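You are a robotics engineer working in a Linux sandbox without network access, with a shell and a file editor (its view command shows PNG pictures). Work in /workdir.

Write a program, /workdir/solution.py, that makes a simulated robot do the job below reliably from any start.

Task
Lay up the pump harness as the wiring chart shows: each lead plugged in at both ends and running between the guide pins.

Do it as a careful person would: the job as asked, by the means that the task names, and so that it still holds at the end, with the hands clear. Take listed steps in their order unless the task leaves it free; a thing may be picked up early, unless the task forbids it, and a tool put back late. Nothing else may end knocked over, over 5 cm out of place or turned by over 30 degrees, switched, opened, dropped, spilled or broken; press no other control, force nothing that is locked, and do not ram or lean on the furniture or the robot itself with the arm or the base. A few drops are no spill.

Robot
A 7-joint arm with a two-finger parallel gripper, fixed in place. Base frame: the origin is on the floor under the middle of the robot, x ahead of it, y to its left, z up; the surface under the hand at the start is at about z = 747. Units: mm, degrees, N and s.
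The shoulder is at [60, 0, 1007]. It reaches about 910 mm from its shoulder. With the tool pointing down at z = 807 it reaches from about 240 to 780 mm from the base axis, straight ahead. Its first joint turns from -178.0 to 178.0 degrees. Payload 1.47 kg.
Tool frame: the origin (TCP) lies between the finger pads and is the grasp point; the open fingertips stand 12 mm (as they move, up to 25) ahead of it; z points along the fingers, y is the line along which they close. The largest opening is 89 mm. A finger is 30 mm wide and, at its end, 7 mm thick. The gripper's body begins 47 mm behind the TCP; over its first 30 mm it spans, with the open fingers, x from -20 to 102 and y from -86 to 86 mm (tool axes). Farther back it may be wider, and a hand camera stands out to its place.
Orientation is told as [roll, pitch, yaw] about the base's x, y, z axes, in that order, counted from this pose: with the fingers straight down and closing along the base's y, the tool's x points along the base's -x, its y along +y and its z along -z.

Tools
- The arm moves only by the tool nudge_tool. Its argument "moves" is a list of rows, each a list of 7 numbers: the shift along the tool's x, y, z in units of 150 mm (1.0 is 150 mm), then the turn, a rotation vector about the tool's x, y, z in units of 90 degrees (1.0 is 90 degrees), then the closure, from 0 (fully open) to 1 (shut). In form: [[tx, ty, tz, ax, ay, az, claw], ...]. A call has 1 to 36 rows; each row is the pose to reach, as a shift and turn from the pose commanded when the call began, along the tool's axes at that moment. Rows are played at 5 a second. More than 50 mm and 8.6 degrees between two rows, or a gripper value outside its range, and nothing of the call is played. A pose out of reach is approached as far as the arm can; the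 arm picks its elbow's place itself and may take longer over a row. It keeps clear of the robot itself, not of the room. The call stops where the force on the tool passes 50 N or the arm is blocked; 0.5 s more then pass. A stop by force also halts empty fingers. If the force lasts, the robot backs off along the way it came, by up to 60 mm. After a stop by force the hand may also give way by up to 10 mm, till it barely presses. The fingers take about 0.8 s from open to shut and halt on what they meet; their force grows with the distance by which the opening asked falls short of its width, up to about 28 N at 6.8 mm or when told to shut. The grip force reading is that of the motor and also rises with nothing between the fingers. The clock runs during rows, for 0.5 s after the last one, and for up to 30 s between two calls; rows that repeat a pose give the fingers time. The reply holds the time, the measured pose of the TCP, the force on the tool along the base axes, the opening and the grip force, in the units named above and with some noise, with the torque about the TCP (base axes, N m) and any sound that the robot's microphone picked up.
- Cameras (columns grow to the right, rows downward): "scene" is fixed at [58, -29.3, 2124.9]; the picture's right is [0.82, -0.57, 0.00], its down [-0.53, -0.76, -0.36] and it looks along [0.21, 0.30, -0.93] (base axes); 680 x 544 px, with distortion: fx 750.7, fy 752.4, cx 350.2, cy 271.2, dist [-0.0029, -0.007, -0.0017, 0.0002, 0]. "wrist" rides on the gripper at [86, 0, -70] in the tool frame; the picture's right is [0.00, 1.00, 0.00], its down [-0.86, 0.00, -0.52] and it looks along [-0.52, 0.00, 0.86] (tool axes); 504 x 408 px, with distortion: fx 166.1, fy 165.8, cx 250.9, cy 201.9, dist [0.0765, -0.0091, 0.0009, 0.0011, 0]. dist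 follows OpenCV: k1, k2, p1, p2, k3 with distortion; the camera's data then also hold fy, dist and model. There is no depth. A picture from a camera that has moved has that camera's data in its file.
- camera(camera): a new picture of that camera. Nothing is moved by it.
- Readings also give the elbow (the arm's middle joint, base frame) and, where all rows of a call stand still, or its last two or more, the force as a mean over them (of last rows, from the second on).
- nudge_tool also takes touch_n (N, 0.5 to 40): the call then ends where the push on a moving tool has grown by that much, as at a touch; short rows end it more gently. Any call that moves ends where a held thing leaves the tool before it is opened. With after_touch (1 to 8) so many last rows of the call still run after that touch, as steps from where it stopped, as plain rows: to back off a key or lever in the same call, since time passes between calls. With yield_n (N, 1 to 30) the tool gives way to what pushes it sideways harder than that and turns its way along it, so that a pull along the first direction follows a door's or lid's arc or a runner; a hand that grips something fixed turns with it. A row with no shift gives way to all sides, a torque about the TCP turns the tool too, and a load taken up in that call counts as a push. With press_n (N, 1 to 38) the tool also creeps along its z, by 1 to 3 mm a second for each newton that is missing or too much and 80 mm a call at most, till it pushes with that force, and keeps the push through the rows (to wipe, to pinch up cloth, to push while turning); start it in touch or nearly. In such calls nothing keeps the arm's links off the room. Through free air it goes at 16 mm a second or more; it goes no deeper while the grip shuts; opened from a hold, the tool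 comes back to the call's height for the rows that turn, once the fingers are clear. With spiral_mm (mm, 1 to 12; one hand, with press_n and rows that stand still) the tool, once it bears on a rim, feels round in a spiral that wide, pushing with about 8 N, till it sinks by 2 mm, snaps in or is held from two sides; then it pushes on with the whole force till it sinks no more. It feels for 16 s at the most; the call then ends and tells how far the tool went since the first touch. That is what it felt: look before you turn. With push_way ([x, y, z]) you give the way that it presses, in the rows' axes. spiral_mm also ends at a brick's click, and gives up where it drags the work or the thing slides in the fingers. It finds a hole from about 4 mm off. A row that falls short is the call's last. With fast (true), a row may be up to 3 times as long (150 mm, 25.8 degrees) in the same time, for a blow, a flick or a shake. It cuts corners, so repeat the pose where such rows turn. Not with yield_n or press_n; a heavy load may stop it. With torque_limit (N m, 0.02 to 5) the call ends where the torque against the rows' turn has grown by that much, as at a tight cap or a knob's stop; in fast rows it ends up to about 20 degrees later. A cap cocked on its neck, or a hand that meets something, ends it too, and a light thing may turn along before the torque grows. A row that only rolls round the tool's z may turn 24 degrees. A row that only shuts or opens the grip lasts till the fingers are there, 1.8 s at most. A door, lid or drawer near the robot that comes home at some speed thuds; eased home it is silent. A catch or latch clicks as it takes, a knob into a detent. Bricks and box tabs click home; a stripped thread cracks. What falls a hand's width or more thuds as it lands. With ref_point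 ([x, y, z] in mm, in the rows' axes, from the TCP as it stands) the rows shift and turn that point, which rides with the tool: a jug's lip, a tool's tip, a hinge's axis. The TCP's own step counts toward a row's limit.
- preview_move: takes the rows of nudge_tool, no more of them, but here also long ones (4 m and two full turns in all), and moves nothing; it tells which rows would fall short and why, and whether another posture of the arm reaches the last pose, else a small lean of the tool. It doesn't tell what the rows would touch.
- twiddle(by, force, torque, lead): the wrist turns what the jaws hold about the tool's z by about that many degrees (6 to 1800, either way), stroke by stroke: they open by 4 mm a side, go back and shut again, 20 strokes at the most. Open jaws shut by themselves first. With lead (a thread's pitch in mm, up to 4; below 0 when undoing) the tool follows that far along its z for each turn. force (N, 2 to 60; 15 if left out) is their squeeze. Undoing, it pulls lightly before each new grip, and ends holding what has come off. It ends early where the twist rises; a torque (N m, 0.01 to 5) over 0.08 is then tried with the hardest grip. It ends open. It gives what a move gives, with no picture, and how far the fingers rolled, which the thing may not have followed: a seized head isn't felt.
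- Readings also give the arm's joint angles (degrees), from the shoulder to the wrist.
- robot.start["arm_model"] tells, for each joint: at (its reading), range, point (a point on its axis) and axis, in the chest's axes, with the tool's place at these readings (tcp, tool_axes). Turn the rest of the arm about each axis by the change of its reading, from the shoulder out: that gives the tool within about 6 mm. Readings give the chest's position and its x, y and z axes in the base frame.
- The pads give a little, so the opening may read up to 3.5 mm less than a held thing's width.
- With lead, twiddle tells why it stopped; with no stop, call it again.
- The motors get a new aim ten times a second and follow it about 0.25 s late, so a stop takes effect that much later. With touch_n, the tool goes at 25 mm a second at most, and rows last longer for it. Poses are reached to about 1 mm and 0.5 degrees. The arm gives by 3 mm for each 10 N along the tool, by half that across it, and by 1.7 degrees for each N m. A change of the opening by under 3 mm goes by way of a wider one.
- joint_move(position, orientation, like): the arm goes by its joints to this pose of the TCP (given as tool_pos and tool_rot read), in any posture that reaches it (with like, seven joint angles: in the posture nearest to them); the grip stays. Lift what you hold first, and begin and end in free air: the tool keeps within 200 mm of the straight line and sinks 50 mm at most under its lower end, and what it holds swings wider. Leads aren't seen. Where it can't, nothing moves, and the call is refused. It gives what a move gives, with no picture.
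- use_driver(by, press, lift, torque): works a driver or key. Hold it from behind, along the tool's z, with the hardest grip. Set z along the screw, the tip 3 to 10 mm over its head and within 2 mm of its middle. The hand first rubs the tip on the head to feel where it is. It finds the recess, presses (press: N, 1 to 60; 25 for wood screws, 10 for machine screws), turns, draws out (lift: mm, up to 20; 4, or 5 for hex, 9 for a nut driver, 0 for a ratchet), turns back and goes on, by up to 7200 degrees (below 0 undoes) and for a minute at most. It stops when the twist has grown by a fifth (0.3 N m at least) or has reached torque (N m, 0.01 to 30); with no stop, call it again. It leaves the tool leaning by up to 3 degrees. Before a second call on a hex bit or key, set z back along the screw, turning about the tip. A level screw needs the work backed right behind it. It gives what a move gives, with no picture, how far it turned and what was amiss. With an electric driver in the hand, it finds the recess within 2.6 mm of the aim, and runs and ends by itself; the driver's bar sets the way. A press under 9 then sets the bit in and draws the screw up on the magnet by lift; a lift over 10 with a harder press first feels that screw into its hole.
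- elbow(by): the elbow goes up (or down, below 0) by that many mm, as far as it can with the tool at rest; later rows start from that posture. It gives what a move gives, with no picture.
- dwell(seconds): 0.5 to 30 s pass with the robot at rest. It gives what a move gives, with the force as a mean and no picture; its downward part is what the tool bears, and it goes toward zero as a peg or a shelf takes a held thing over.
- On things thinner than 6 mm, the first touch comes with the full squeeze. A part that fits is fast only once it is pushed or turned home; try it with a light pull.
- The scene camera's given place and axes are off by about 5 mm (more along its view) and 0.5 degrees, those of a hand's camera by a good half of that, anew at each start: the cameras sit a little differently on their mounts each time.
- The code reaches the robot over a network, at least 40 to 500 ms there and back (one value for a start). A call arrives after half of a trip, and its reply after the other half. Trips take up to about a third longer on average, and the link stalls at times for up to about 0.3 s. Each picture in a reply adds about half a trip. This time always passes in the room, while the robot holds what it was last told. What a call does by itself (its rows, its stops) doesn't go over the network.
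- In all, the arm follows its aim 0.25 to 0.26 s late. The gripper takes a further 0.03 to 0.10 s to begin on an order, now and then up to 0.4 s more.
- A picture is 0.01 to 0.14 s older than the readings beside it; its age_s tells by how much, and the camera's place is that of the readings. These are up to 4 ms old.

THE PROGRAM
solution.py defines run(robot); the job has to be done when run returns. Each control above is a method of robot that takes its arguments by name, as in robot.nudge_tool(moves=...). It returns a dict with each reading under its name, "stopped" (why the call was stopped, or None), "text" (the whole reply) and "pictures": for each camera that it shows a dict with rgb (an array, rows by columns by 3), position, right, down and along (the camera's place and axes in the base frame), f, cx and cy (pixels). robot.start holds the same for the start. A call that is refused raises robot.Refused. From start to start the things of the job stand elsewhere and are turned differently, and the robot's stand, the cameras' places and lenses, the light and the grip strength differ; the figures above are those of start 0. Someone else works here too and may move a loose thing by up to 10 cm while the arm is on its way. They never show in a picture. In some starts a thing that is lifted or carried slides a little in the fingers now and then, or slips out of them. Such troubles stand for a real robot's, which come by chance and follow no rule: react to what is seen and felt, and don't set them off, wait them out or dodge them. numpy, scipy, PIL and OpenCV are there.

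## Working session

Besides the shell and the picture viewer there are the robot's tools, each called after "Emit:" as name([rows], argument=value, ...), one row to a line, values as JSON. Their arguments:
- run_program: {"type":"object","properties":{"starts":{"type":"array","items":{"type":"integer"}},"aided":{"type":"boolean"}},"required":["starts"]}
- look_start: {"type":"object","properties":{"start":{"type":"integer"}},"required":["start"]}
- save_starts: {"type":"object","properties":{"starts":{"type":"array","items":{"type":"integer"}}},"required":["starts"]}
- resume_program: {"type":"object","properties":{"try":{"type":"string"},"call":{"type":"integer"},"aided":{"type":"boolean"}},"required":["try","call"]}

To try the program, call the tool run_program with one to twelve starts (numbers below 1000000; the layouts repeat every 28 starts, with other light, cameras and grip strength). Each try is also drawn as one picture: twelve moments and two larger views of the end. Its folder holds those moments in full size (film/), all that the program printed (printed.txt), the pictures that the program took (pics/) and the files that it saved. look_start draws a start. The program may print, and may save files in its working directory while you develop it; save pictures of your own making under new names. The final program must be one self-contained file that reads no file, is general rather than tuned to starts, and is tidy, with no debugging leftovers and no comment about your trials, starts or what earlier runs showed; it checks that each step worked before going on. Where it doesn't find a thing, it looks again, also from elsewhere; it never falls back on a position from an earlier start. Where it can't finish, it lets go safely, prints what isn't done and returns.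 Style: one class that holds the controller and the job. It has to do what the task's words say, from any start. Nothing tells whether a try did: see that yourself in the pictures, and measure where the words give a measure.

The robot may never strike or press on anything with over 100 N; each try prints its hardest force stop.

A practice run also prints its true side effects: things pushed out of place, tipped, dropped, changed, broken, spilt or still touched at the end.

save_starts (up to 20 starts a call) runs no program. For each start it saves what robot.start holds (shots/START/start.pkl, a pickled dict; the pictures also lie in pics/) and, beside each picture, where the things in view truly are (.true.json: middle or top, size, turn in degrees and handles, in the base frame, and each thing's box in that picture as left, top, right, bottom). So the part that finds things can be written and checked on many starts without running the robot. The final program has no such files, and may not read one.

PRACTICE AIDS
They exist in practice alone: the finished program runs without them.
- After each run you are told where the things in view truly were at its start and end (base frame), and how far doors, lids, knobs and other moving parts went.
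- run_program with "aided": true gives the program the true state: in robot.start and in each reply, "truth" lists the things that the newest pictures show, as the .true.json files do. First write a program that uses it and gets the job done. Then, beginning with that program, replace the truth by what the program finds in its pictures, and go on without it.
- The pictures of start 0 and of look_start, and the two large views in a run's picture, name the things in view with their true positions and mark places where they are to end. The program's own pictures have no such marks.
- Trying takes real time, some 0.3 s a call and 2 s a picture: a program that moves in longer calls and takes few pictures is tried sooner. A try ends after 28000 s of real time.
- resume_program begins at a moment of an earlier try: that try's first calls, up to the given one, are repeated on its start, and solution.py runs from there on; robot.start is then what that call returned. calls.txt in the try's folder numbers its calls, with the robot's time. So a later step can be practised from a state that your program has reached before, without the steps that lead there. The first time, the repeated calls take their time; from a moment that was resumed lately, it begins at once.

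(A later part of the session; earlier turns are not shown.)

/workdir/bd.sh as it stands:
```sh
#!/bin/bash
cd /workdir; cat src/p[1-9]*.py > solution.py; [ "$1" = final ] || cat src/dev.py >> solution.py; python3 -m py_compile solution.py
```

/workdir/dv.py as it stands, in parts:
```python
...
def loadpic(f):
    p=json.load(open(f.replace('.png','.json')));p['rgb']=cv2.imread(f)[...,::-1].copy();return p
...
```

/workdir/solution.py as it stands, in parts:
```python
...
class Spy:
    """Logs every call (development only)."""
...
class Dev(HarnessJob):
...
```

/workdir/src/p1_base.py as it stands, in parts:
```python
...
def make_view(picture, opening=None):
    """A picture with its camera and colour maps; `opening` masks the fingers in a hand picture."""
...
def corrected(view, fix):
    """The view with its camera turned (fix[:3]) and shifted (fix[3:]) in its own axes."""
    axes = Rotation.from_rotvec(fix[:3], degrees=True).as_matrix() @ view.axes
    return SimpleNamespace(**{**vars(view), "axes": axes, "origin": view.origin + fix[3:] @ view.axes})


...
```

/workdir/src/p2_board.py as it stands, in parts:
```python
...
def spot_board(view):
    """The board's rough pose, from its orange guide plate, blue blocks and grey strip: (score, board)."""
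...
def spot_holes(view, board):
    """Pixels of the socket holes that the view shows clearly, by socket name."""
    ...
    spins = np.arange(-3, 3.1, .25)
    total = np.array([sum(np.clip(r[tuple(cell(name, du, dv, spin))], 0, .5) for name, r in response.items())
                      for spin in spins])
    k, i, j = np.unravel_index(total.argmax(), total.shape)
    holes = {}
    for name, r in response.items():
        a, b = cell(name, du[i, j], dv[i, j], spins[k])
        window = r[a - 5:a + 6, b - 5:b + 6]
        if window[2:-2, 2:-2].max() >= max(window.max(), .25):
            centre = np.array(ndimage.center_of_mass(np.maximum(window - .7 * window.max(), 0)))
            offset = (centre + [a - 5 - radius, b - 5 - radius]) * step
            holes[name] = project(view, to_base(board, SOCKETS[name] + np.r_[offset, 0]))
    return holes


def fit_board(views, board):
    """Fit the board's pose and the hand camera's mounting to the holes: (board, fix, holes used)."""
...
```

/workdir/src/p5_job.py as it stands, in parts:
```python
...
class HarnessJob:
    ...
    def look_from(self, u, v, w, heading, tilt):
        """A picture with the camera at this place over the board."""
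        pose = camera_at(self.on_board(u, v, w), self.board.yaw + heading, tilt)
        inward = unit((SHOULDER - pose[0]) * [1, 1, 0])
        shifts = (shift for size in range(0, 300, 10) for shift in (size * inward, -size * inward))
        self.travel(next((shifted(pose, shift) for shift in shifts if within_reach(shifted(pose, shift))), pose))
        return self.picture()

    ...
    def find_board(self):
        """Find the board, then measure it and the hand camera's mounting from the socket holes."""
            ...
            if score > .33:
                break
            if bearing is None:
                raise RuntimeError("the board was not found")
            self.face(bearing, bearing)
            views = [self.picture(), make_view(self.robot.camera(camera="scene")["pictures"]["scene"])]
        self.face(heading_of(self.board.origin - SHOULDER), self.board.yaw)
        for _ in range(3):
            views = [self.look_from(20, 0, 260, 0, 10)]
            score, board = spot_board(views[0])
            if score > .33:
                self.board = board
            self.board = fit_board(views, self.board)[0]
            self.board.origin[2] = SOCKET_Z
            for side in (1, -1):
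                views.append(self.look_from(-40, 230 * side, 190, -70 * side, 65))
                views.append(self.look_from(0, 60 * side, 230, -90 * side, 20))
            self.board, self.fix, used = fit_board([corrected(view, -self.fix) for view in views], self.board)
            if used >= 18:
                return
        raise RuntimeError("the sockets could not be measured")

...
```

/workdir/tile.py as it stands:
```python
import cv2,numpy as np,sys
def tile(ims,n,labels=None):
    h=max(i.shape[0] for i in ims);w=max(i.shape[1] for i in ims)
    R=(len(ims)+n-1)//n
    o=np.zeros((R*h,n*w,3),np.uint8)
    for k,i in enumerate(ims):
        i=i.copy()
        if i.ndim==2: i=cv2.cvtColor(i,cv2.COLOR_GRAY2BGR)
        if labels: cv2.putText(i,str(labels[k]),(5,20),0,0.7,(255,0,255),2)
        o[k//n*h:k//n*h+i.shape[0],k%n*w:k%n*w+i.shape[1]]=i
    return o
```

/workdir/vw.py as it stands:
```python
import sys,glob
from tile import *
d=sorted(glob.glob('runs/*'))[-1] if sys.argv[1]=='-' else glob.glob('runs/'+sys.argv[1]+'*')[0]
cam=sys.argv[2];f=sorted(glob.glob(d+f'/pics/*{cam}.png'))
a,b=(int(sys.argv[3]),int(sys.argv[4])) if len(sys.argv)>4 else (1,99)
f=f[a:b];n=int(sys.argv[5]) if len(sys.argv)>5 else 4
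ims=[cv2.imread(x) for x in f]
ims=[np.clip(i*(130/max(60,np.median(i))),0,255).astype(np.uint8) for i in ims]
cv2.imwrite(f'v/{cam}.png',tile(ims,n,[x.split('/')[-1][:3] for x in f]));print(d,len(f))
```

Emit:
run_program(starts=[1,9,14,16,17,18,20,6,10,19,25,0])

```text
start 1: the program crashed; ended at 78 s after 33 calls; force stops 0; side effects: none; picture: runs/016_start1/film.png
truly, at the start (base frame, mm): red harness lead middle [113.0, 715.0, 744.0]; red harness plug middle [26.0, 611.0, 746.0], turned -38.0 degrees; red harness plug middle [50.0, 601.0, 746.0], turned -38.0 degrees; blue harness lead middle [447.0, 324.0, 752.0]; blue harness plug middle [329.0, 264.0, 746.0], turned -41.0 degrees; blue harness plug middle [363.0, 235.0, 746.0], turned -41.0 degrees; yellow harness lead middle [523.0, 237.0, 743.0]; yellow harness plug middle [413.0, 161.0, 746.0], turned -46.0 degrees; yellow harness plug middle [444.0, 130.0, 746.0], turned -46.0 degrees; green harness lead middle [64.0, 703.0, 744.0]; green harness plug middle [-59.0, 668.0, 746.0], turned -59.0 degrees; green harness plug middle [-48.0, 622.0, 746.0], turned -58.0 degrees; black harness lead middle [176.0, 607.0, 743.0]; black harness plug middle [89.0, 537.0, 746.0], turned -73.0 degrees; black harness plug middle [102.0, 495.0, 746.0], turned -73.0 degrees
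truly, at the end (base frame, mm): red harness lead middle [113.0, 715.0, 744.0]; red harness plug middle [26.0, 611.0, 746.0], turned -38.0 degrees; red harness plug middle [50.0, 601.0, 746.0], turned -38.0 degrees; blue harness lead middle [447.0, 324.0, 752.0]; blue harness plug middle [329.0, 264.0, 746.0], turned -41.0 degrees; blue harness plug middle [363.0, 235.0, 746.0], turned -41.0 degrees; yellow harness lead middle [523.0, 237.0, 743.0]; yellow harness plug middle [413.0, 161.0, 746.0], turned -46.0 degrees; yellow harness plug middle [444.0, 130.0, 746.0], turned -46.0 degrees; green harness lead middle [64.0, 703.0, 744.0]; green harness plug middle [-59.0, 668.0, 746.0], turned -59.0 degrees; green harness plug middle [-48.0, 622.0, 746.0], turned -58.0 degrees; black harness lead middle [176.0, 607.0, 743.0]; black harness plug middle [89.0, 537.0, 746.0], turned -73.0 degrees; black harness plug middle [102.0, 495.0, 746.0], turned -73.0 degrees; wiring chart middle [490.0, 775.0, 873.0], turned -42.0 degrees
Traceback (most recent call last):
  File "solution.py", line 778, in run
    j=Dev(Spy(robot)); j.find_board()
                       ~~~~~~~~~~~~^^
  File "solution.py", line 577, in find_board
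    raise RuntimeError("the sockets could not be measured")
RuntimeError: the sockets could not be measured

start 9: the program ran to its end; ended at 50 s after 21 calls; force stops 0; side effects: none; picture: runs/016_start9/film.png
truly, at the start (base frame, mm): red harness lead middle [565.0, 405.0, 743.0]; red harness plug middle [447.0, 457.0, 746.0], turned -95.0 degrees; red harness plug middle [427.0, 410.0, 746.0], turned -105.0 degrees; blue harness lead middle [430.0, -220.0, 743.0]; blue harness plug middle [305.0, -173.0, 746.0], turned -101.0 degrees; blue harness plug middle [297.0, -216.0, 746.0], turned -101.0 degrees; yellow harness lead middle [554.0, -395.0, 743.0]; yellow harness plug middle [431.0, -342.0, 746.0], turned -104.0 degrees; yellow harness plug middle [421.0, -384.0, 746.0], turned -104.0 degrees; green harness lead middle [526.0, 473.0, 743.0]; green harness plug middle [385.0, 494.0, 746.0], turned -98.0 degrees; green harness plug middle [407.0, 435.0, 746.0], turned -86.0 degrees; black harness lead middle [488.0, 270.0, 743.0]; black harness plug middle [360.0, 309.0, 746.0], turned -97.0 degrees; black harness plug middle [355.0, 265.0, 746.0], turned -97.0 degrees; wiring chart middle [779.0, 28.0, 873.0], turned -95.0 degrees
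truly, at the end (base frame, mm): red harness lead middle [565.0, 405.0, 743.0]; red harness plug middle [447.0, 457.0, 746.0], turned -95.0 degrees; red harness plug middle [427.0, 410.0, 746.0], turned -105.0 degrees; blue harness lead middle [430.0, -220.0, 743.0]; blue harness plug middle [305.0, -173.0, 746.0], turned -101.0 degrees; blue harness plug middle [297.0, -216.0, 746.0], turned -101.0 degrees; yellow harness lead middle [554.0, -395.0, 743.0]; yellow harness plug middle [431.0, -342.0, 746.0], turned -104.0 degrees; yellow harness plug middle [421.0, -384.0, 746.0], turned -104.0 degrees; green harness lead middle [526.0, 473.0, 743.0]; green harness plug middle [385.0, 494.0, 746.0], turned -98.0 degrees; green harness plug middle [407.0, 435.0, 746.0], turned -86.0 degrees; black harness lead middle [488.0, 270.0, 743.0]; black harness plug middle [360.0, 309.0, 746.0], turned -97.0 degrees; black harness plug middle [355.0, 265.0, 746.0], turned -97.0 degrees

start 14: the program crashed; ended at 78 s after 33 calls; force stops 0; side effects: none; picture: runs/016_start14/film.png
truly, at the start (base frame, mm): red harness lead middle [509.0, 313.0, 743.0]; red harness plug middle [392.0, 319.0, 746.0], turned -75.0 degrees; red harness plug middle [367.0, 298.0, 746.0], turned -88.0 degrees; blue harness lead middle [413.0, -283.0, 743.0]; blue harness plug middle [284.0, -249.0, 746.0], turned -95.0 degrees; blue harness plug middle [280.0, -293.0, 746.0], turned -95.0 degrees; yellow harness lead middle [492.0, -381.0, 743.0]; yellow harness plug middle [359.0, -367.0, 746.0], turned -86.0 degrees; yellow harness plug middle [362.0, -411.0, 746.0], turned -86.0 degrees; green harness lead middle [427.0, 394.0, 743.0]; green harness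 plug middle [301.0, 436.0, 746.0], turned -104.0 degrees; green harness plug middle [295.0, 394.0, 746.0], turned -96.0 degrees; black harness lead middle [441.0, 218.0, 743.0]; black harness plug middle [315.0, 210.0, 746.0], turned -91.0 degrees; black harness plug middle [315.0, 166.0, 746.0], turned -91.0 degrees; wiring chart middle [755.0, 51.0, 873.0], turned -82.0 degrees
truly, at the end (base frame, mm): red harness lead middle [509.0, 313.0, 743.0]; red harness plug middle [392.0, 319.0, 746.0], turned -75.0 degrees; red harness plug middle [367.0, 298.0, 746.0], turned -88.0 degrees; blue harness lead middle [413.0, -283.0, 743.0]; blue harness plug middle [284.0, -249.0, 746.0], turned -95.0 degrees; blue harness plug middle [280.0, -293.0, 746.0], turned -95.0 degrees; yellow harness lead middle [492.0, -381.0, 743.0]; yellow harness plug middle [359.0, -367.0, 746.0], turned -86.0 degrees; yellow harness plug middle [362.0, -411.0, 746.0], turned -86.0 degrees; green harness lead middle [427.0, 394.0, 743.0]; green harness plug middle [301.0, 436.0, 746.0], turned -104.0 degrees; green harness plug middle [295.0, 394.0, 746.0], turned -96.0 degrees; black harness lead middle [441.0, 218.0, 743.0]; black harness plug middle [315.0, 210.0, 746.0], turned -91.0 degrees; black harness plug middle [315.0, 166.0, 746.0], turned -91.0 degrees; wiring chart middle [755.0, 51.0, 873.0], turned -82.0 degrees
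Traceback (most recent call last):
  File "solution.py", line 778, in run
    j=Dev(Spy(robot)); j.find_board()
                       ~~~~~~~~~~~~^^
  File "solution.py", line 577, in find_board
    raise RuntimeError("the sockets could not be measured")
RuntimeError: the sockets could not be measured

start 16: the program crashed; ended at 78 s after 33 calls; force stops 0; side effects: none; picture: runs/016_start16/film.png
truly, at the start (base frame, mm): red harness lead middle [361.0, 401.0, 743.0]; red harness plug middle [242.0, 342.0, 746.0], turned -55.0 degrees; red harness plug middle [266.0, 306.0, 746.0], turned -55.0 degrees; blue harness lead middle [520.0, -227.0, 743.0]; blue harness plug middle [386.0, -245.0, 746.0], turned -66.0 degrees; blue harness plug middle [404.0, -286.0, 746.0], turned -66.0 degrees; yellow harness lead middle [523.0, -373.0, 743.0]; yellow harness plug middle [389.0, -366.0, 746.0], turned -83.0 degrees; yellow harness plug middle [394.0, -410.0, 746.0], turned -83.0 degrees; green harness lead middle [471.0, 426.0, 744.0]; green harness plug middle [348.0, 475.0, 747.0], turned -102.0 degrees; green harness plug middle [343.0, 453.0, 746.0], turned -111.0 degrees; black harness lead middle [360.0, 67.0, 762.0]; black harness plug middle [257.0, 140.0, 746.0], turned -116.0 degrees; black harness plug middle [238.0, 101.0, 746.0], turned -116.0 degrees; wiring chart middle [726.0, 106.0, 873.0], turned -101.0 degrees
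truly, at the end (base frame, mm): red harness lead middle [361.0, 401.0, 743.0]; red harness plug middle [242.0, 342.0, 746.0], turned -55.0 degrees; red harness plug middle [266.0, 306.0, 746.0], turned -55.0 degrees; blue harness lead middle [520.0, -227.0, 743.0]; blue harness plug middle [386.0, -245.0, 746.0], turned -66.0 degrees; blue harness plug middle [404.0, -286.0, 746.0], turned -66.0 degrees; yellow harness lead middle [523.0, -373.0, 743.0]; yellow harness plug middle [389.0, -366.0, 746.0], turned -83.0 degrees; green harness lead middle [471.0, 426.0, 744.0]; green harness plug middle [348.0, 475.0, 747.0], turned -102.0 degrees; green harness plug middle [343.0, 453.0, 746.0], turned -111.0 degrees; black harness lead middle [360.0, 67.0, 762.0]; black harness plug middle [257.0, 140.0, 746.0], turned -116.0 degrees; black harness plug middle [238.0, 101.0, 746.0], turned -116.0 degrees; wiring chart middle [726.0, 106.0, 873.0], turned -101.0 degrees
Traceback (most recent call last):
  File "solution.py", line 778, in run
    j=Dev(Spy(robot)); j.find_board()
                       ~~~~~~~~~~~~^^
  File "solution.py", line 577, in find_board
    raise RuntimeError("the sockets could not be measured")
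RuntimeError: the sockets could not be measured

start 17: the program crashed; ended at 81 s after 33 calls; force stops 0; side effects: none; picture: runs/016_start17/film.png
truly, at the start (base frame, mm): red harness lead middle [591.0, 246.0, 744.0]; red harness plug middle [457.0, 289.0, 746.0], turned -95.0 degrees; red harness plug middle [470.0, 245.0, 746.0], turned -114.0 degrees; blue harness lead middle [445.0, -257.0, 743.0]; blue harness plug middle [309.0, -271.0, 746.0], turned -57.0 degrees; blue harness plug middle [333.0, -308.0, 746.0], turned -57.0 degrees; yellow harness lead middle [584.0, -413.0, 743.0]; yellow harness plug middle [452.0, -400.0, 746.0], turned -86.0 degrees; yellow harness plug middle [455.0, -444.0, 746.0], turned -86.0 degrees; green harness lead middle [469.0, 405.0, 743.0]; green harness plug middle [336.0, 389.0, 746.0], turned -73.0 degrees; green harness plug middle [349.0, 347.0, 746.0], turned -73.0 degrees; black harness lead middle [485.0, 202.0, 743.0]; black harness plug middle [352.0, 193.0, 746.0], turned -77.0 degrees; black harness plug middle [362.0, 149.0, 746.0], turned -76.0 degrees; wiring chart middle [755.0, 32.0, 873.0], turned -99.0 degrees
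truly, at the end (base frame, mm): red harness lead middle [591.0, 246.0, 744.0]; red harness plug middle [457.0, 289.0, 746.0], turned -95.0 degrees; red harness plug middle [470.0, 245.0, 746.0], turned -114.0 degrees; blue harness lead middle [445.0, -257.0, 743.0]; blue harness plug middle [309.0, -271.0, 746.0], turned -57.0 degrees; blue harness plug middle [333.0, -308.0, 746.0], turned -57.0 degrees; yellow harness lead middle [584.0, -413.0, 743.0]; yellow harness plug middle [452.0, -400.0, 746.0], turned -86.0 degrees; yellow harness plug middle [455.0, -444.0, 746.0], turned -86.0 degrees; green harness lead middle [469.0, 405.0, 743.0]; green harness plug middle [336.0, 389.0, 746.0], turned -73.0 degrees; green harness plug middle [349.0, 347.0, 746.0], turned -73.0 degrees; black harness lead middle [485.0, 202.0, 743.0]; black harness plug middle [352.0, 193.0, 746.0], turned -77.0 degrees; black harness plug middle [362.0, 149.0, 746.0], turned -76.0 degrees; wiring chart middle [755.0, 32.0, 873.0], turned -99.0 degrees
Traceback (most recent call last):
  File "solution.py", line 778, in run
    j=Dev(Spy(robot)); j.find_board()
                       ~~~~~~~~~~~~^^
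  File "solution.py", line 577, in find_board
    raise RuntimeError("the sockets could not be measured")
RuntimeError: the sockets could not be measured

start 18: the program ran to its end; ended at 75 s after 34 calls; force stops 0; side effects: none; picture: runs/016_start18/film.png
truly, at the start (base frame, mm): red harness lead middle [107.0, 542.0, 744.0]; red harness plug middle [-24.0, 529.0, 746.0], turned -75.0 degrees; red harness plug middle [-12.0, 487.0, 746.0], turned -75.0 degrees; blue harness lead middle [579.0, 294.0, 743.0]; blue harness plug middle [483.0, 213.0, 746.0], turned -38.0 degrees; blue harness plug middle [517.0, 186.0, 746.0], turned -38.0 degrees; yellow harness lead middle [529.0, 223.0, 743.0]; yellow harness plug middle [467.0, 105.0, 746.0], turned -18.0 degrees; yellow harness plug middle [509.0, 91.0, 746.0], turned -18.0 degrees; green harness lead middle [135.0, 749.0, 743.0]; green harness plug middle [3.0, 731.0, 746.0], turned -73.0 degrees; green harness plug middle [16.0, 689.0, 746.0], turned -73.0 degrees; black harness lead middle [174.0, 632.0, 743.0]; black harness plug middle [73.0, 544.0, 746.0], turned -39.0 degrees; black harness plug middle [107.0, 517.0, 746.0], turned -39.0 degrees
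truly, at the end (base frame, mm): red harness lead middle [107.0, 542.0, 744.0]; red harness plug middle [-24.0, 529.0, 746.0], turned -75.0 degrees; red harness plug middle [-12.0, 487.0, 746.0], turned -75.0 degrees; blue harness lead middle [579.0, 294.0, 743.0]; blue harness plug middle [483.0, 213.0, 746.0], turned -38.0 degrees; blue harness plug middle [517.0, 186.0, 746.0], turned -38.0 degrees; yellow harness lead middle [529.0, 223.0, 743.0]; yellow harness plug middle [467.0, 105.0, 746.0], turned -18.0 degrees; yellow harness plug middle [509.0, 91.0, 746.0], turned -18.0 degrees; green harness lead middle [135.0, 749.0, 743.0]; green harness plug middle [3.0, 731.0, 746.0], turned -73.0 degrees; green harness plug middle [16.0, 689.0, 746.0], turned -73.0 degrees; black harness lead middle [174.0, 632.0, 743.0]; black harness plug middle [73.0, 544.0, 746.0], turned -39.0 degrees; black harness plug middle [107.0, 517.0, 746.0], turned -39.0 degrees

start 20: the program crashed; ended at 78 s after 33 calls; force stops 0; side effects: none; picture: runs/016_start20/film.png
truly, at the start (base frame, mm): red harness lead middle [574.0, 228.0, 743.0]; red harness plug middle [440.0, 222.0, 746.0], turned -78.0 degrees; red harness plug middle [449.0, 179.0, 746.0], turned -78.0 degrees; blue harness lead middle [449.0, -342.0, 743.0]; blue harness plug middle [317.0, -323.0, 746.0], turned -88.0 degrees; blue harness plug middle [318.0, -367.0, 746.0], turned -88.0 degrees; yellow harness lead middle [521.0, -522.0, 743.0]; yellow harness plug middle [399.0, -470.0, 746.0], turned -104.0 degrees; yellow harness plug middle [388.0, -513.0, 746.0], turned -104.0 degrees; green harness lead middle [559.0, 403.0, 743.0]; green harness plug middle [439.0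, 344.0, 746.0], turned -54.0 degrees; green harness plug middle [465.0, 308.0, 746.0], turned -54.0 degrees; black harness lead middle [392.0, 103.0, 743.0]; black harness plug middle [296.0, 46.0, 746.0], turned -79.0 degrees; black harness plug middle [305.0, 3.0, 746.0], turned -79.0 degrees
truly, at the end (base frame, mm): red harness lead middle [574.0, 228.0, 743.0]; blue harness lead middle [449.0, -342.0, 743.0]; blue harness plug middle [317.0, -323.0, 746.0], turned -88.0 degrees; blue harness plug middle [318.0, -367.0, 746.0], turned -88.0 degrees; yellow harness lead middle [521.0, -522.0, 743.0]; yellow harness plug middle [399.0, -470.0, 746.0], turned -104.0 degrees; yellow harness plug middle [388.0, -513.0, 746.0], turned -104.0 degrees; green harness lead middle [559.0, 403.0, 743.0]; black harness lead middle [392.0, 103.0, 743.0]; black harness plug middle [296.0, 46.0, 746.0], turned -79.0 degrees; black harness plug middle [305.0, 3.0, 746.0], turned -79.0 degrees; wiring chart middle [754.0, -6.0, 873.0], turned -83.0 degrees
Traceback (most recent call last):
  File "solution.py", line 778, in run
    j=Dev(Spy(robot)); j.find_board()
                       ~~~~~~~~~~~~^^
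  File "solution.py", line 577, in find_board
    raise RuntimeError("the sockets could not be measured")
RuntimeError: the sockets could not be measured

start 6: the program crashed; ended at 80 s after 33 calls; force stops 0; side effects: none; picture: runs/016_start6/film.png
truly, at the start (base frame, mm): red harness lead middle [468.0, 431.0, 743.0]; red harness plug middle [334.0, 433.0, 746.0], turned -81.0 degrees; red harness plug middle [341.0, 389.0, 746.0], turned -81.0 degrees; blue harness lead middle [446.0, -136.0, 743.0]; blue harness plug middle [313.0, -127.0, 746.0], turned -85.0 degrees; blue harness plug middle [317.0, -170.0, 746.0], turned -85.0 degrees; yellow harness lead middle [525.0, -300.0, 743.0]; yellow harness plug middle [419.0, -219.0, 746.0], turned -118.0 degrees; yellow harness plug middle [399.0, -258.0, 746.0], turned -118.0 degrees; green harness lead middle [508.0, 608.0, 743.0]; green harness plug middle [375.0, 596.0, 746.0], turned -75.0 degrees; green harness plug middle [386.0, 553.0, 746.0], turned -75.0 degrees; black harness lead middle [392.0, 309.0, 743.0]; black harness plug middle [273.0, 318.0, 746.0], turned -109.0 degrees; black harness plug middle [259.0, 276.0, 746.0], turned -109.0 degrees; wiring chart middle [714.0, 1.0, 873.0], turned -88.0 degrees
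truly, at the end (base frame, mm): red harness lead middle [468.0, 431.0, 743.0]; red harness plug middle [334.0, 433.0, 746.0], turned -81.0 degrees; red harness plug middle [341.0, 389.0, 746.0], turned -81.0 degrees; blue harness lead middle [446.0, -136.0, 743.0]; blue harness plug middle [313.0, -127.0, 746.0], turned -85.0 degrees; blue harness plug middle [317.0, -170.0, 746.0], turned -85.0 degrees; yellow harness lead middle [525.0, -300.0, 743.0]; yellow harness plug middle [419.0, -219.0, 746.0], turned -118.0 degrees; yellow harness plug middle [399.0, -258.0, 746.0], turned -118.0 degrees; green harness lead middle [508.0, 608.0, 743.0]; green harness plug middle [375.0, 596.0, 746.0], turned -75.0 degrees; green harness plug middle [386.0, 553.0, 746.0], turned -75.0 degrees; black harness lead middle [392.0, 309.0, 743.0]; black harness plug middle [273.0, 318.0, 746.0], turned -109.0 degrees; black harness plug middle [259.0, 276.0, 746.0], turned -109.0 degrees; wiring chart middle [714.0, 1.0, 873.0], turned -88.0 degrees
Traceback (most recent call last):
  File "solution.py", line 778, in run
    j=Dev(Spy(robot)); j.find_board()
                       ~~~~~~~~~~~~^^
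  File "solution.py", line 577, in find_board
    raise RuntimeError("the sockets could not be measured")
RuntimeError: the sockets could not be measured

start 10: the program crashed; ended at 75 s after 33 calls; force stops 0; side effects: none; picture: runs/016_start10/film.png
truly, at the start (base frame, mm): red harness lead middle [505.0, 344.0, 744.0]; red harness plug middle [367.0, 345.0, 746.0], turned -81.0 degrees; red harness plug middle [385.0, 288.0, 746.0], turned -82.0 degrees; blue harness lead middle [512.0, -293.0, 743.0]; blue harness plug middle [404.0, -215.0, 746.0], turned -116.0 degrees; blue harness plug middle [384.0, -254.0, 746.0], turned -116.0 degrees; yellow harness lead middle [524.0, -354.0, 743.0]; yellow harness plug middle [396.0, -313.0, 746.0], turned -67.0 degrees; yellow harness plug middle [413.0, -354.0, 746.0], turned -67.0 degrees; green harness lead middle [452.0, 366.0, 743.0]; green harness plug middle [351.0, 454.0, 746.0], turned -119.0 degrees; green harness plug middle [328.0, 416.0, 746.0], turned -123.0 degrees; black harness lead middle [366.0, 205.0, 743.0]; black harness plug middle [248.0, 204.0, 746.0], turned -104.0 degrees; black harness plug middle [237.0, 162.0, 746.0], turned -104.0 degrees; lid middle [780.0, -500.0, 900.0], turned -90.0 degrees
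truly, at the end (base frame, mm): red harness lead middle [505.0, 344.0, 744.0]; red harness plug middle [367.0, 345.0, 746.0], turned -81.0 degrees; red harness plug middle [385.0, 288.0, 746.0], turned -82.0 degrees; blue harness lead middle [512.0, -293.0, 743.0]; blue harness plug middle [404.0, -215.0, 746.0], turned -116.0 degrees; blue harness plug middle [384.0, -254.0, 746.0], turned -116.0 degrees; yellow harness lead middle [524.0, -354.0, 743.0]; yellow harness plug middle [396.0, -313.0, 746.0], turned -67.0 degrees; yellow harness plug middle [413.0, -354.0, 746.0], turned -67.0 degrees; green harness lead middle [452.0, 366.0, 743.0]; green harness plug middle [351.0, 454.0, 746.0], turned -119.0 degrees; green harness plug middle [328.0, 416.0, 746.0], turned -123.0 degrees; black harness lead middle [366.0, 205.0, 743.0]; black harness plug middle [248.0, 204.0, 746.0], turned -104.0 degrees; black harness plug middle [237.0, 162.0, 746.0], turned -104.0 degrees; wiring chart middle [679.0, -16.0, 873.0], turned -85.0 degrees
Traceback (most recent call last):
  File "solution.py", line 778, in run
    j=Dev(Spy(robot)); j.find_board()
                       ~~~~~~~~~~~~^^
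  File "solution.py", line 577, in find_board
    raise RuntimeError("the sockets could not be measured")
RuntimeError: the sockets could not be measured

start 19: the program crashed; ended at 86 s after 33 calls; force stops 0; side effects: none; picture: runs/016_start19/film.png
truly, at the start (base frame, mm): red harness lead middle [460.0, 347.0, 743.0]; red harness plug middle [327.0, 336.0, 746.0], turned -76.0 degrees; red harness plug middle [337.0, 294.0, 746.0], turned -76.0 degrees; blue harness lead middle [384.0, -224.0, 743.0]; blue harness plug middle [272.0, -153.0, 746.0], turned -90.0 degrees; blue harness plug middle [271.0, -197.0, 746.0], turned -90.0 degrees; yellow harness lead middle [419.0, -345.0, 743.0]; yellow harness plug middle [290.0, -380.0, 746.0], turned -65.0 degrees; yellow harness plug middle [308.0, -420.0, 746.0], turned -65.0 degrees; green harness lead middle [539.0, 460.0, 743.0]; green harness plug middle [405.0, 466.0, 746.0], turned -83.0 degrees; green harness plug middle [410.0, 422.0, 746.0], turned -83.0 degrees; black harness lead middle [314.0, 195.0, 743.0]; black harness plug middle [237.0, 134.0, 746.0], turned -89.0 degrees; black harness plug middle [237.0, 90.0, 746.0], turned -89.0 degrees
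truly, at the end (base frame, mm): red harness lead middle [460.0, 347.0, 743.0]; red harness plug middle [327.0, 336.0, 746.0], turned -76.0 degrees; red harness plug middle [337.0, 294.0, 746.0], turned -76.0 degrees; blue harness lead middle [384.0, -224.0, 743.0]; blue harness plug middle [272.0, -153.0, 746.0], turned -90.0 degrees; blue harness plug middle [271.0, -197.0, 746.0], turned -90.0 degrees; yellow harness lead middle [419.0, -345.0, 743.0]; yellow harness plug middle [290.0, -380.0, 746.0], turned -65.0 degrees; yellow harness plug middle [308.0, -420.0, 746.0], turned -65.0 degrees; green harness lead middle [539.0, 460.0, 743.0]; green harness plug middle [405.0, 466.0, 746.0], turned -83.0 degrees; green harness plug middle [410.0, 422.0, 746.0], turned -83.0 degrees; black harness lead middle [314.0, 195.0, 743.0]; black harness plug middle [237.0, 134.0, 746.0], turned -89.0 degrees; black harness plug middle [237.0, 90.0, 746.0], turned -89.0 degrees; wiring chart middle [770.0, 76.0, 873.0], turned -91.0 degrees
Traceback (most recent call last):
  File "solution.py", line 778, in run
    j=Dev(Spy(robot)); j.find_board()
                       ~~~~~~~~~~~~^^
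  File "solution.py", line 577, in find_board
    raise RuntimeError("the sockets could not be measured")
RuntimeError: the sockets could not be measured

start 25: the program crashed; ended at 79 s after 33 calls; force stops 0; side effects: none; picture: runs/016_start25/film.png
truly, at the start (base frame, mm): red harness lead middle [304.0, 680.0, 743.0]; red harness plug middle [202.0, 601.0, 746.0], turned -53.0 degrees; red harness plug middle [229.0, 566.0, 746.0], turned -53.0 degrees; blue harness lead middle [646.0, 249.0, 744.0]; blue harness plug middle [516.0, 218.0, 746.0], turned -67.0 degrees; blue harness plug middle [534.0, 177.0, 746.0], turned -65.0 degrees; yellow harness lead middle [722.0, 217.0, 744.0]; yellow harness plug middle [606.0, 159.0, 746.0], turned -53.0 degrees; yellow harness plug middle [627.0, 119.0, 746.0], turned -52.0 degrees; green harness lead middle [179.0, 723.0, 743.0]; green harness plug middle [62.0, 658.0, 746.0], turned -51.0 degrees; green harness plug middle [90.0, 624.0, 746.0], turned -51.0 degrees; black harness lead middle [282.0, 589.0, 743.0]; black harness plug middle [162.0, 530.0, 746.0], turned -54.0 degrees; black harness plug middle [188.0, 494.0, 746.0], turned -54.0 degrees
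truly, at the end (base frame, mm): red harness lead middle [304.0, 680.0, 743.0]; red harness plug middle [202.0, 601.0, 746.0], turned -53.0 degrees; red harness plug middle [229.0, 566.0, 746.0], turned -53.0 degrees; blue harness lead middle [646.0, 249.0, 744.0]; blue harness plug middle [516.0, 218.0, 746.0], turned -67.0 degrees; blue harness plug middle [534.0, 177.0, 746.0], turned -65.0 degrees; yellow harness lead middle [722.0, 217.0, 744.0]; yellow harness plug middle [606.0, 159.0, 746.0], turned -53.0 degrees; yellow harness plug middle [627.0, 119.0, 746.0], turned -52.0 degrees; green harness lead middle [179.0, 723.0, 743.0]; green harness plug middle [62.0, 658.0, 746.0], turned -51.0 degrees; green harness plug middle [90.0, 624.0, 746.0], turned -51.0 degrees; black harness lead middle [282.0, 589.0, 743.0]; black harness plug middle [162.0, 530.0, 746.0], turned -54.0 degrees; black harness plug middle [188.0, 494.0, 746.0], turned -54.0 degrees; wiring chart middle [543.0, 707.0, 873.0], turned -48.0 degrees
Traceback (most recent call last):
  File "solution.py", line 778, in run
    j=Dev(Spy(robot)); j.find_board()
                       ~~~~~~~~~~~~^^
  File "solution.py", line 577, in find_board
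    raise RuntimeError("the sockets could not be measured")
RuntimeError: the sockets could not be measured

start 0: the program ran to its end; ended at 79 s after 44 calls; force stops 0; side effects: none; picture: runs/016_start0/film.png
truly, at the start (base frame, mm): red harness lead middle [216.0, 678.0, 744.0]; red harness plug middle [152.0, 562.0, 746.0], turned -22.0 degrees; red harness plug middle [193.0, 545.0, 746.0], turned -18.0 degrees; blue harness lead middle [626.0, 202.0, 743.0]; blue harness plug middle [512.0, 140.0, 746.0], turned -44.0 degrees; blue harness plug middle [542.0, 94.0, 746.0], turned -50.0 degrees; yellow harness lead middle [652.0, 186.0, 745.0]; yellow harness plug middle [611.0, 72.0, 746.0], turned 0.0 degrees; yellow harness plug middle [650.0, 42.0, 746.0], turned -11.0 degrees; green harness lead middle [133.0, 611.0, 743.0]; green harness plug middle [18.0, 543.0, 746.0], turned -50.0 degrees; green harness plug middle [46.0, 509.0, 746.0], turned -50.0 degrees; black harness lead middle [231.0, 453.0, 743.0]; black harness plug middle [122.0, 375.0, 746.0], turned -45.0 degrees; black harness plug middle [153.0, 344.0, 746.0], turned -45.0 degrees; wiring chart middle [674.0, 487.0, 873.0], turned -58.0 degrees
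truly, at the end (base frame, mm): red harness lead middle [216.0, 678.0, 744.0]; red harness plug middle [152.0, 562.0, 746.0], turned -22.0 degrees; red harness plug middle [193.0, 545.0, 746.0], turned -18.0 degrees; blue harness lead middle [626.0, 202.0, 743.0]; blue harness plug middle [512.0, 140.0, 746.0], turned -44.0 degrees; blue harness plug middle [542.0, 94.0, 746.0], turned -50.0 degrees; yellow harness lead middle [652.0, 186.0, 745.0]; yellow harness plug middle [611.0, 72.0, 746.0], turned 0.0 degrees; yellow harness plug middle [650.0, 42.0, 746.0], turned -11.0 degrees; green harness lead middle [133.0, 611.0, 743.0]; green harness plug middle [18.0, 543.0, 746.0], turned -50.0 degrees; green harness plug middle [46.0, 509.0, 746.0], turned -50.0 degrees; black harness lead middle [231.0, 453.0, 743.0]; black harness plug middle [122.0, 375.0, 746.0], turned -45.0 degrees; black harness plug middle [153.0, 344.0, 746.0], turned -45.0 degrees
```

```bash
cd /workdir && cat > t8.py <<'E'
from dv import *
for d in sorted(glob.glob('runs/016_*')):
    fs=sorted(glob.glob(d+'/pics/*wrist.png'))[1:]
    V=[make_view(loadpic(f),26) for f in fs[:5]]
    sc,b=spot_board(V[0]);b=fit_board(V[:1],b)[0];b.origin[2]=773
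    b2,fix,n=fit_board(V,b)
    b3,fix3,n3=fit_board([corrected(v,fix) for v in V],b2)
    print(d[9:],len(fs),round(sc,2),[len(spot_holes(v,b)) for v in V],n,n3,b2.origin.round(1),round(b2.yaw,1),fix.round(1))
E
python3 t8.py; python3 vw.py 016_start14 wrist 1 6 3
```

```text
start0 20 0.58 [5, 8, 3, 0, 6] 22 22 [406.9 335.4 773.2] 45.0 [ 0.1  0.   0.1  2.6 -1.1 -0.7]
start1 15 0.79 [0, 4, 0, 4, 0] 8 19 [335.3 477.2 776.7] 45.4 [-0.1 -0.3  0.   2.2 -0.6  0.4]
start10 15 0.76 [4, 1, 0, 4, 0] 9 15 [4.242e+02 4.000e-01 7.733e+02] -0.3 [-0.1 -0.3 -0.2  0.8  0.7  3.2]
start14 15 0.51 [3, 1, 0, 2, 0] 6 14 [4.750e+02 4.000e-01 7.728e+02] 0.3 [ 0.3 -0.1  0.2  0.3  2.7 -5.8]
start16 15 0.69 [2, 2, 0, 4, 0] 7 8 [419.3   3.2 771.2] -2.7 [ 0.1 -0.3  0.1 -0.3  0.3  2.3]
start17 15 0.82 [5, 1, 0, 1, 0] 7 13 [475.1 -50.6 773.8] 0.2 [ 0.   0.2 -0.  -0.2 -0.4  2.1]
start18 15 0.79 [5, 4, 4, 0, 0] 13 27 [335.  409.9 775.9] 45.0 [ 0.1 -0.8  0.   0.7  1.3  1.1]
start19 15 0.84 [3, 1, 0, 3, 0] 7 12 [4.257e+02 5.000e-01 7.740e+02] -0.3 [-0.1 -0.3 -0.1  2.8 -5.6  3.2]
start20 15 0.86 [5, 1, 0, 0, 0] 6 10 [476.5 -97.1 775.5] -0.2 [ 0.   0.1  0.1 -1.5 -1.8  1.2]
start25 15 0.76 [4, 1, 0, 5, 0] 10 19 [442.8 441.9 773.8] 45.3 [ 0.   0.2  0.1 -0.9 -1.2  4. ]
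start6 15 0.76 [2, 1, 0, 1, 0] 4 9 [425.4 100.9 774. ] 0.2 [ 0.1  0.   0.  -3.6 -0.2  6. ]
start9 9 0.77 [8, 5, 0, 5, 0] 18 20 [474.9  49.8 773.6] 0.1 [-0.   0.   0.   0.5  3.3  0.7]
runs/016_start14 5
```

View /workdir/v/wrist.png

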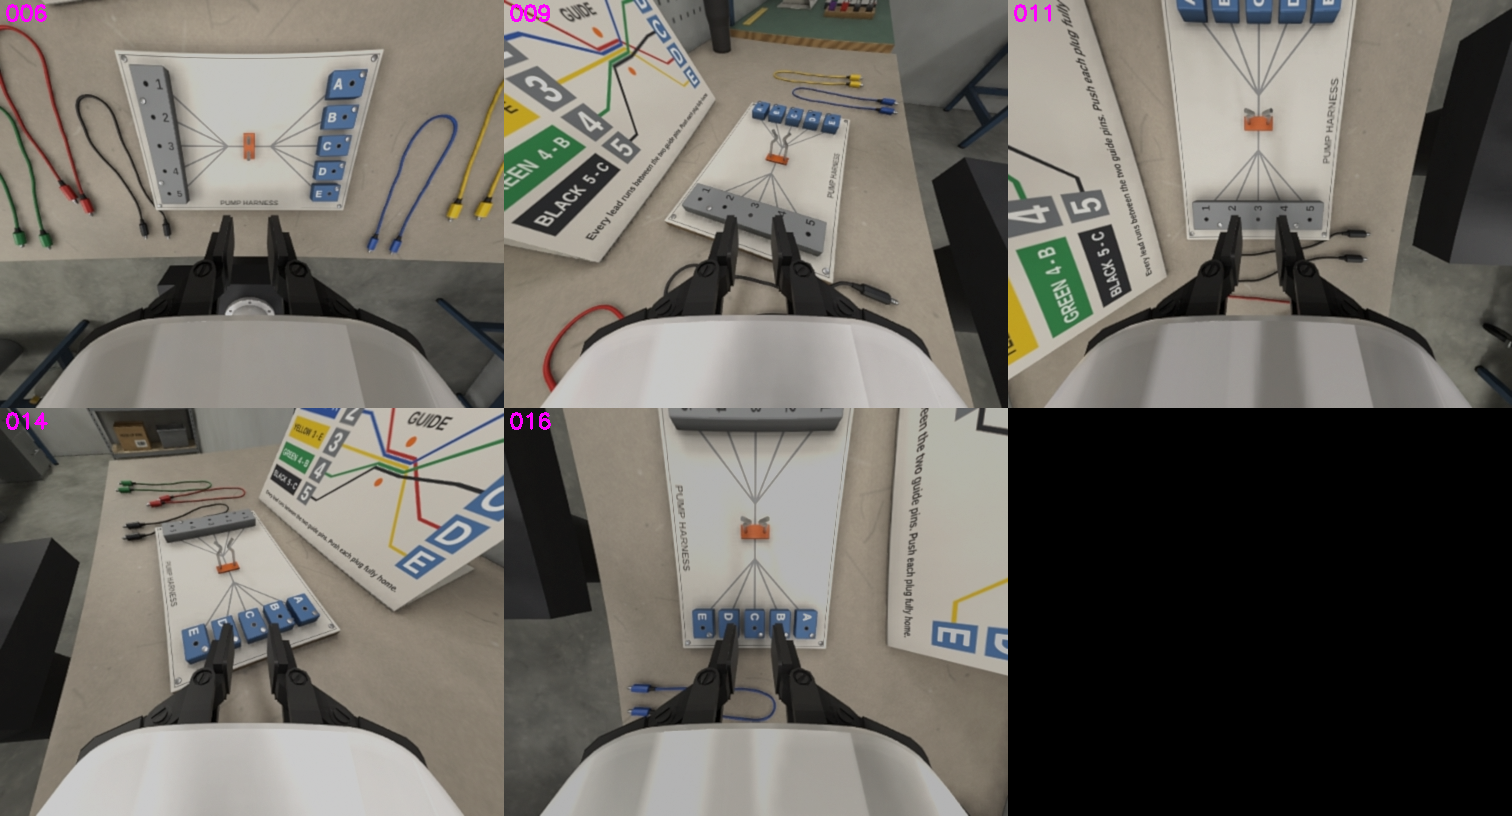

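```bash
cd /workdir && python3 - <<'E'
s=open('src/p5_job.py').read()
old=s[s.index("            views = [self.look_from(20, 0, 260, 0, 10)]"):s.index("            self.board, self.fix, used")]
new='''            views = [self.look_from(-20, 0, 230, 0, 22)]
            score, board = spot_board(views[0])
            if score > .33:
                self.board = board
            for side in (1, -1):
                views.append(self.look_from(-30, 100 * side, 180, 0, 25))
                views.append(self.look_from(-35, 280 * side, 150, -75 * side, 70))
                views.append(self.look_from(0, 165 * side, 175, -90 * side, 31))
'''
s=s.replace(old,new)
open('src/p5_job.py','w').write(s)
s=open('src/p2_board.py').read()
s=s.replace("max(window.max(), .25)","max(window.max(), .16)")
open('src/p2_board.py','w').write(s)
E
./bd.sh && cat >> solution.py <<'E'

def run(robot):
    j=Dev(Spy(robot))
    try: j.find_board()
    except RuntimeError as e: print(e)
    for side in (-1,1):
        for v in (380,240): j.look_from(-170,side*v,240,0,26)
    pickle.dump((j.board,j.fix,j.robot.pic,robot.start.get('truth'),j.robot.truth),open('board.pkl','wb'))
E
```

```text
(no output)
```

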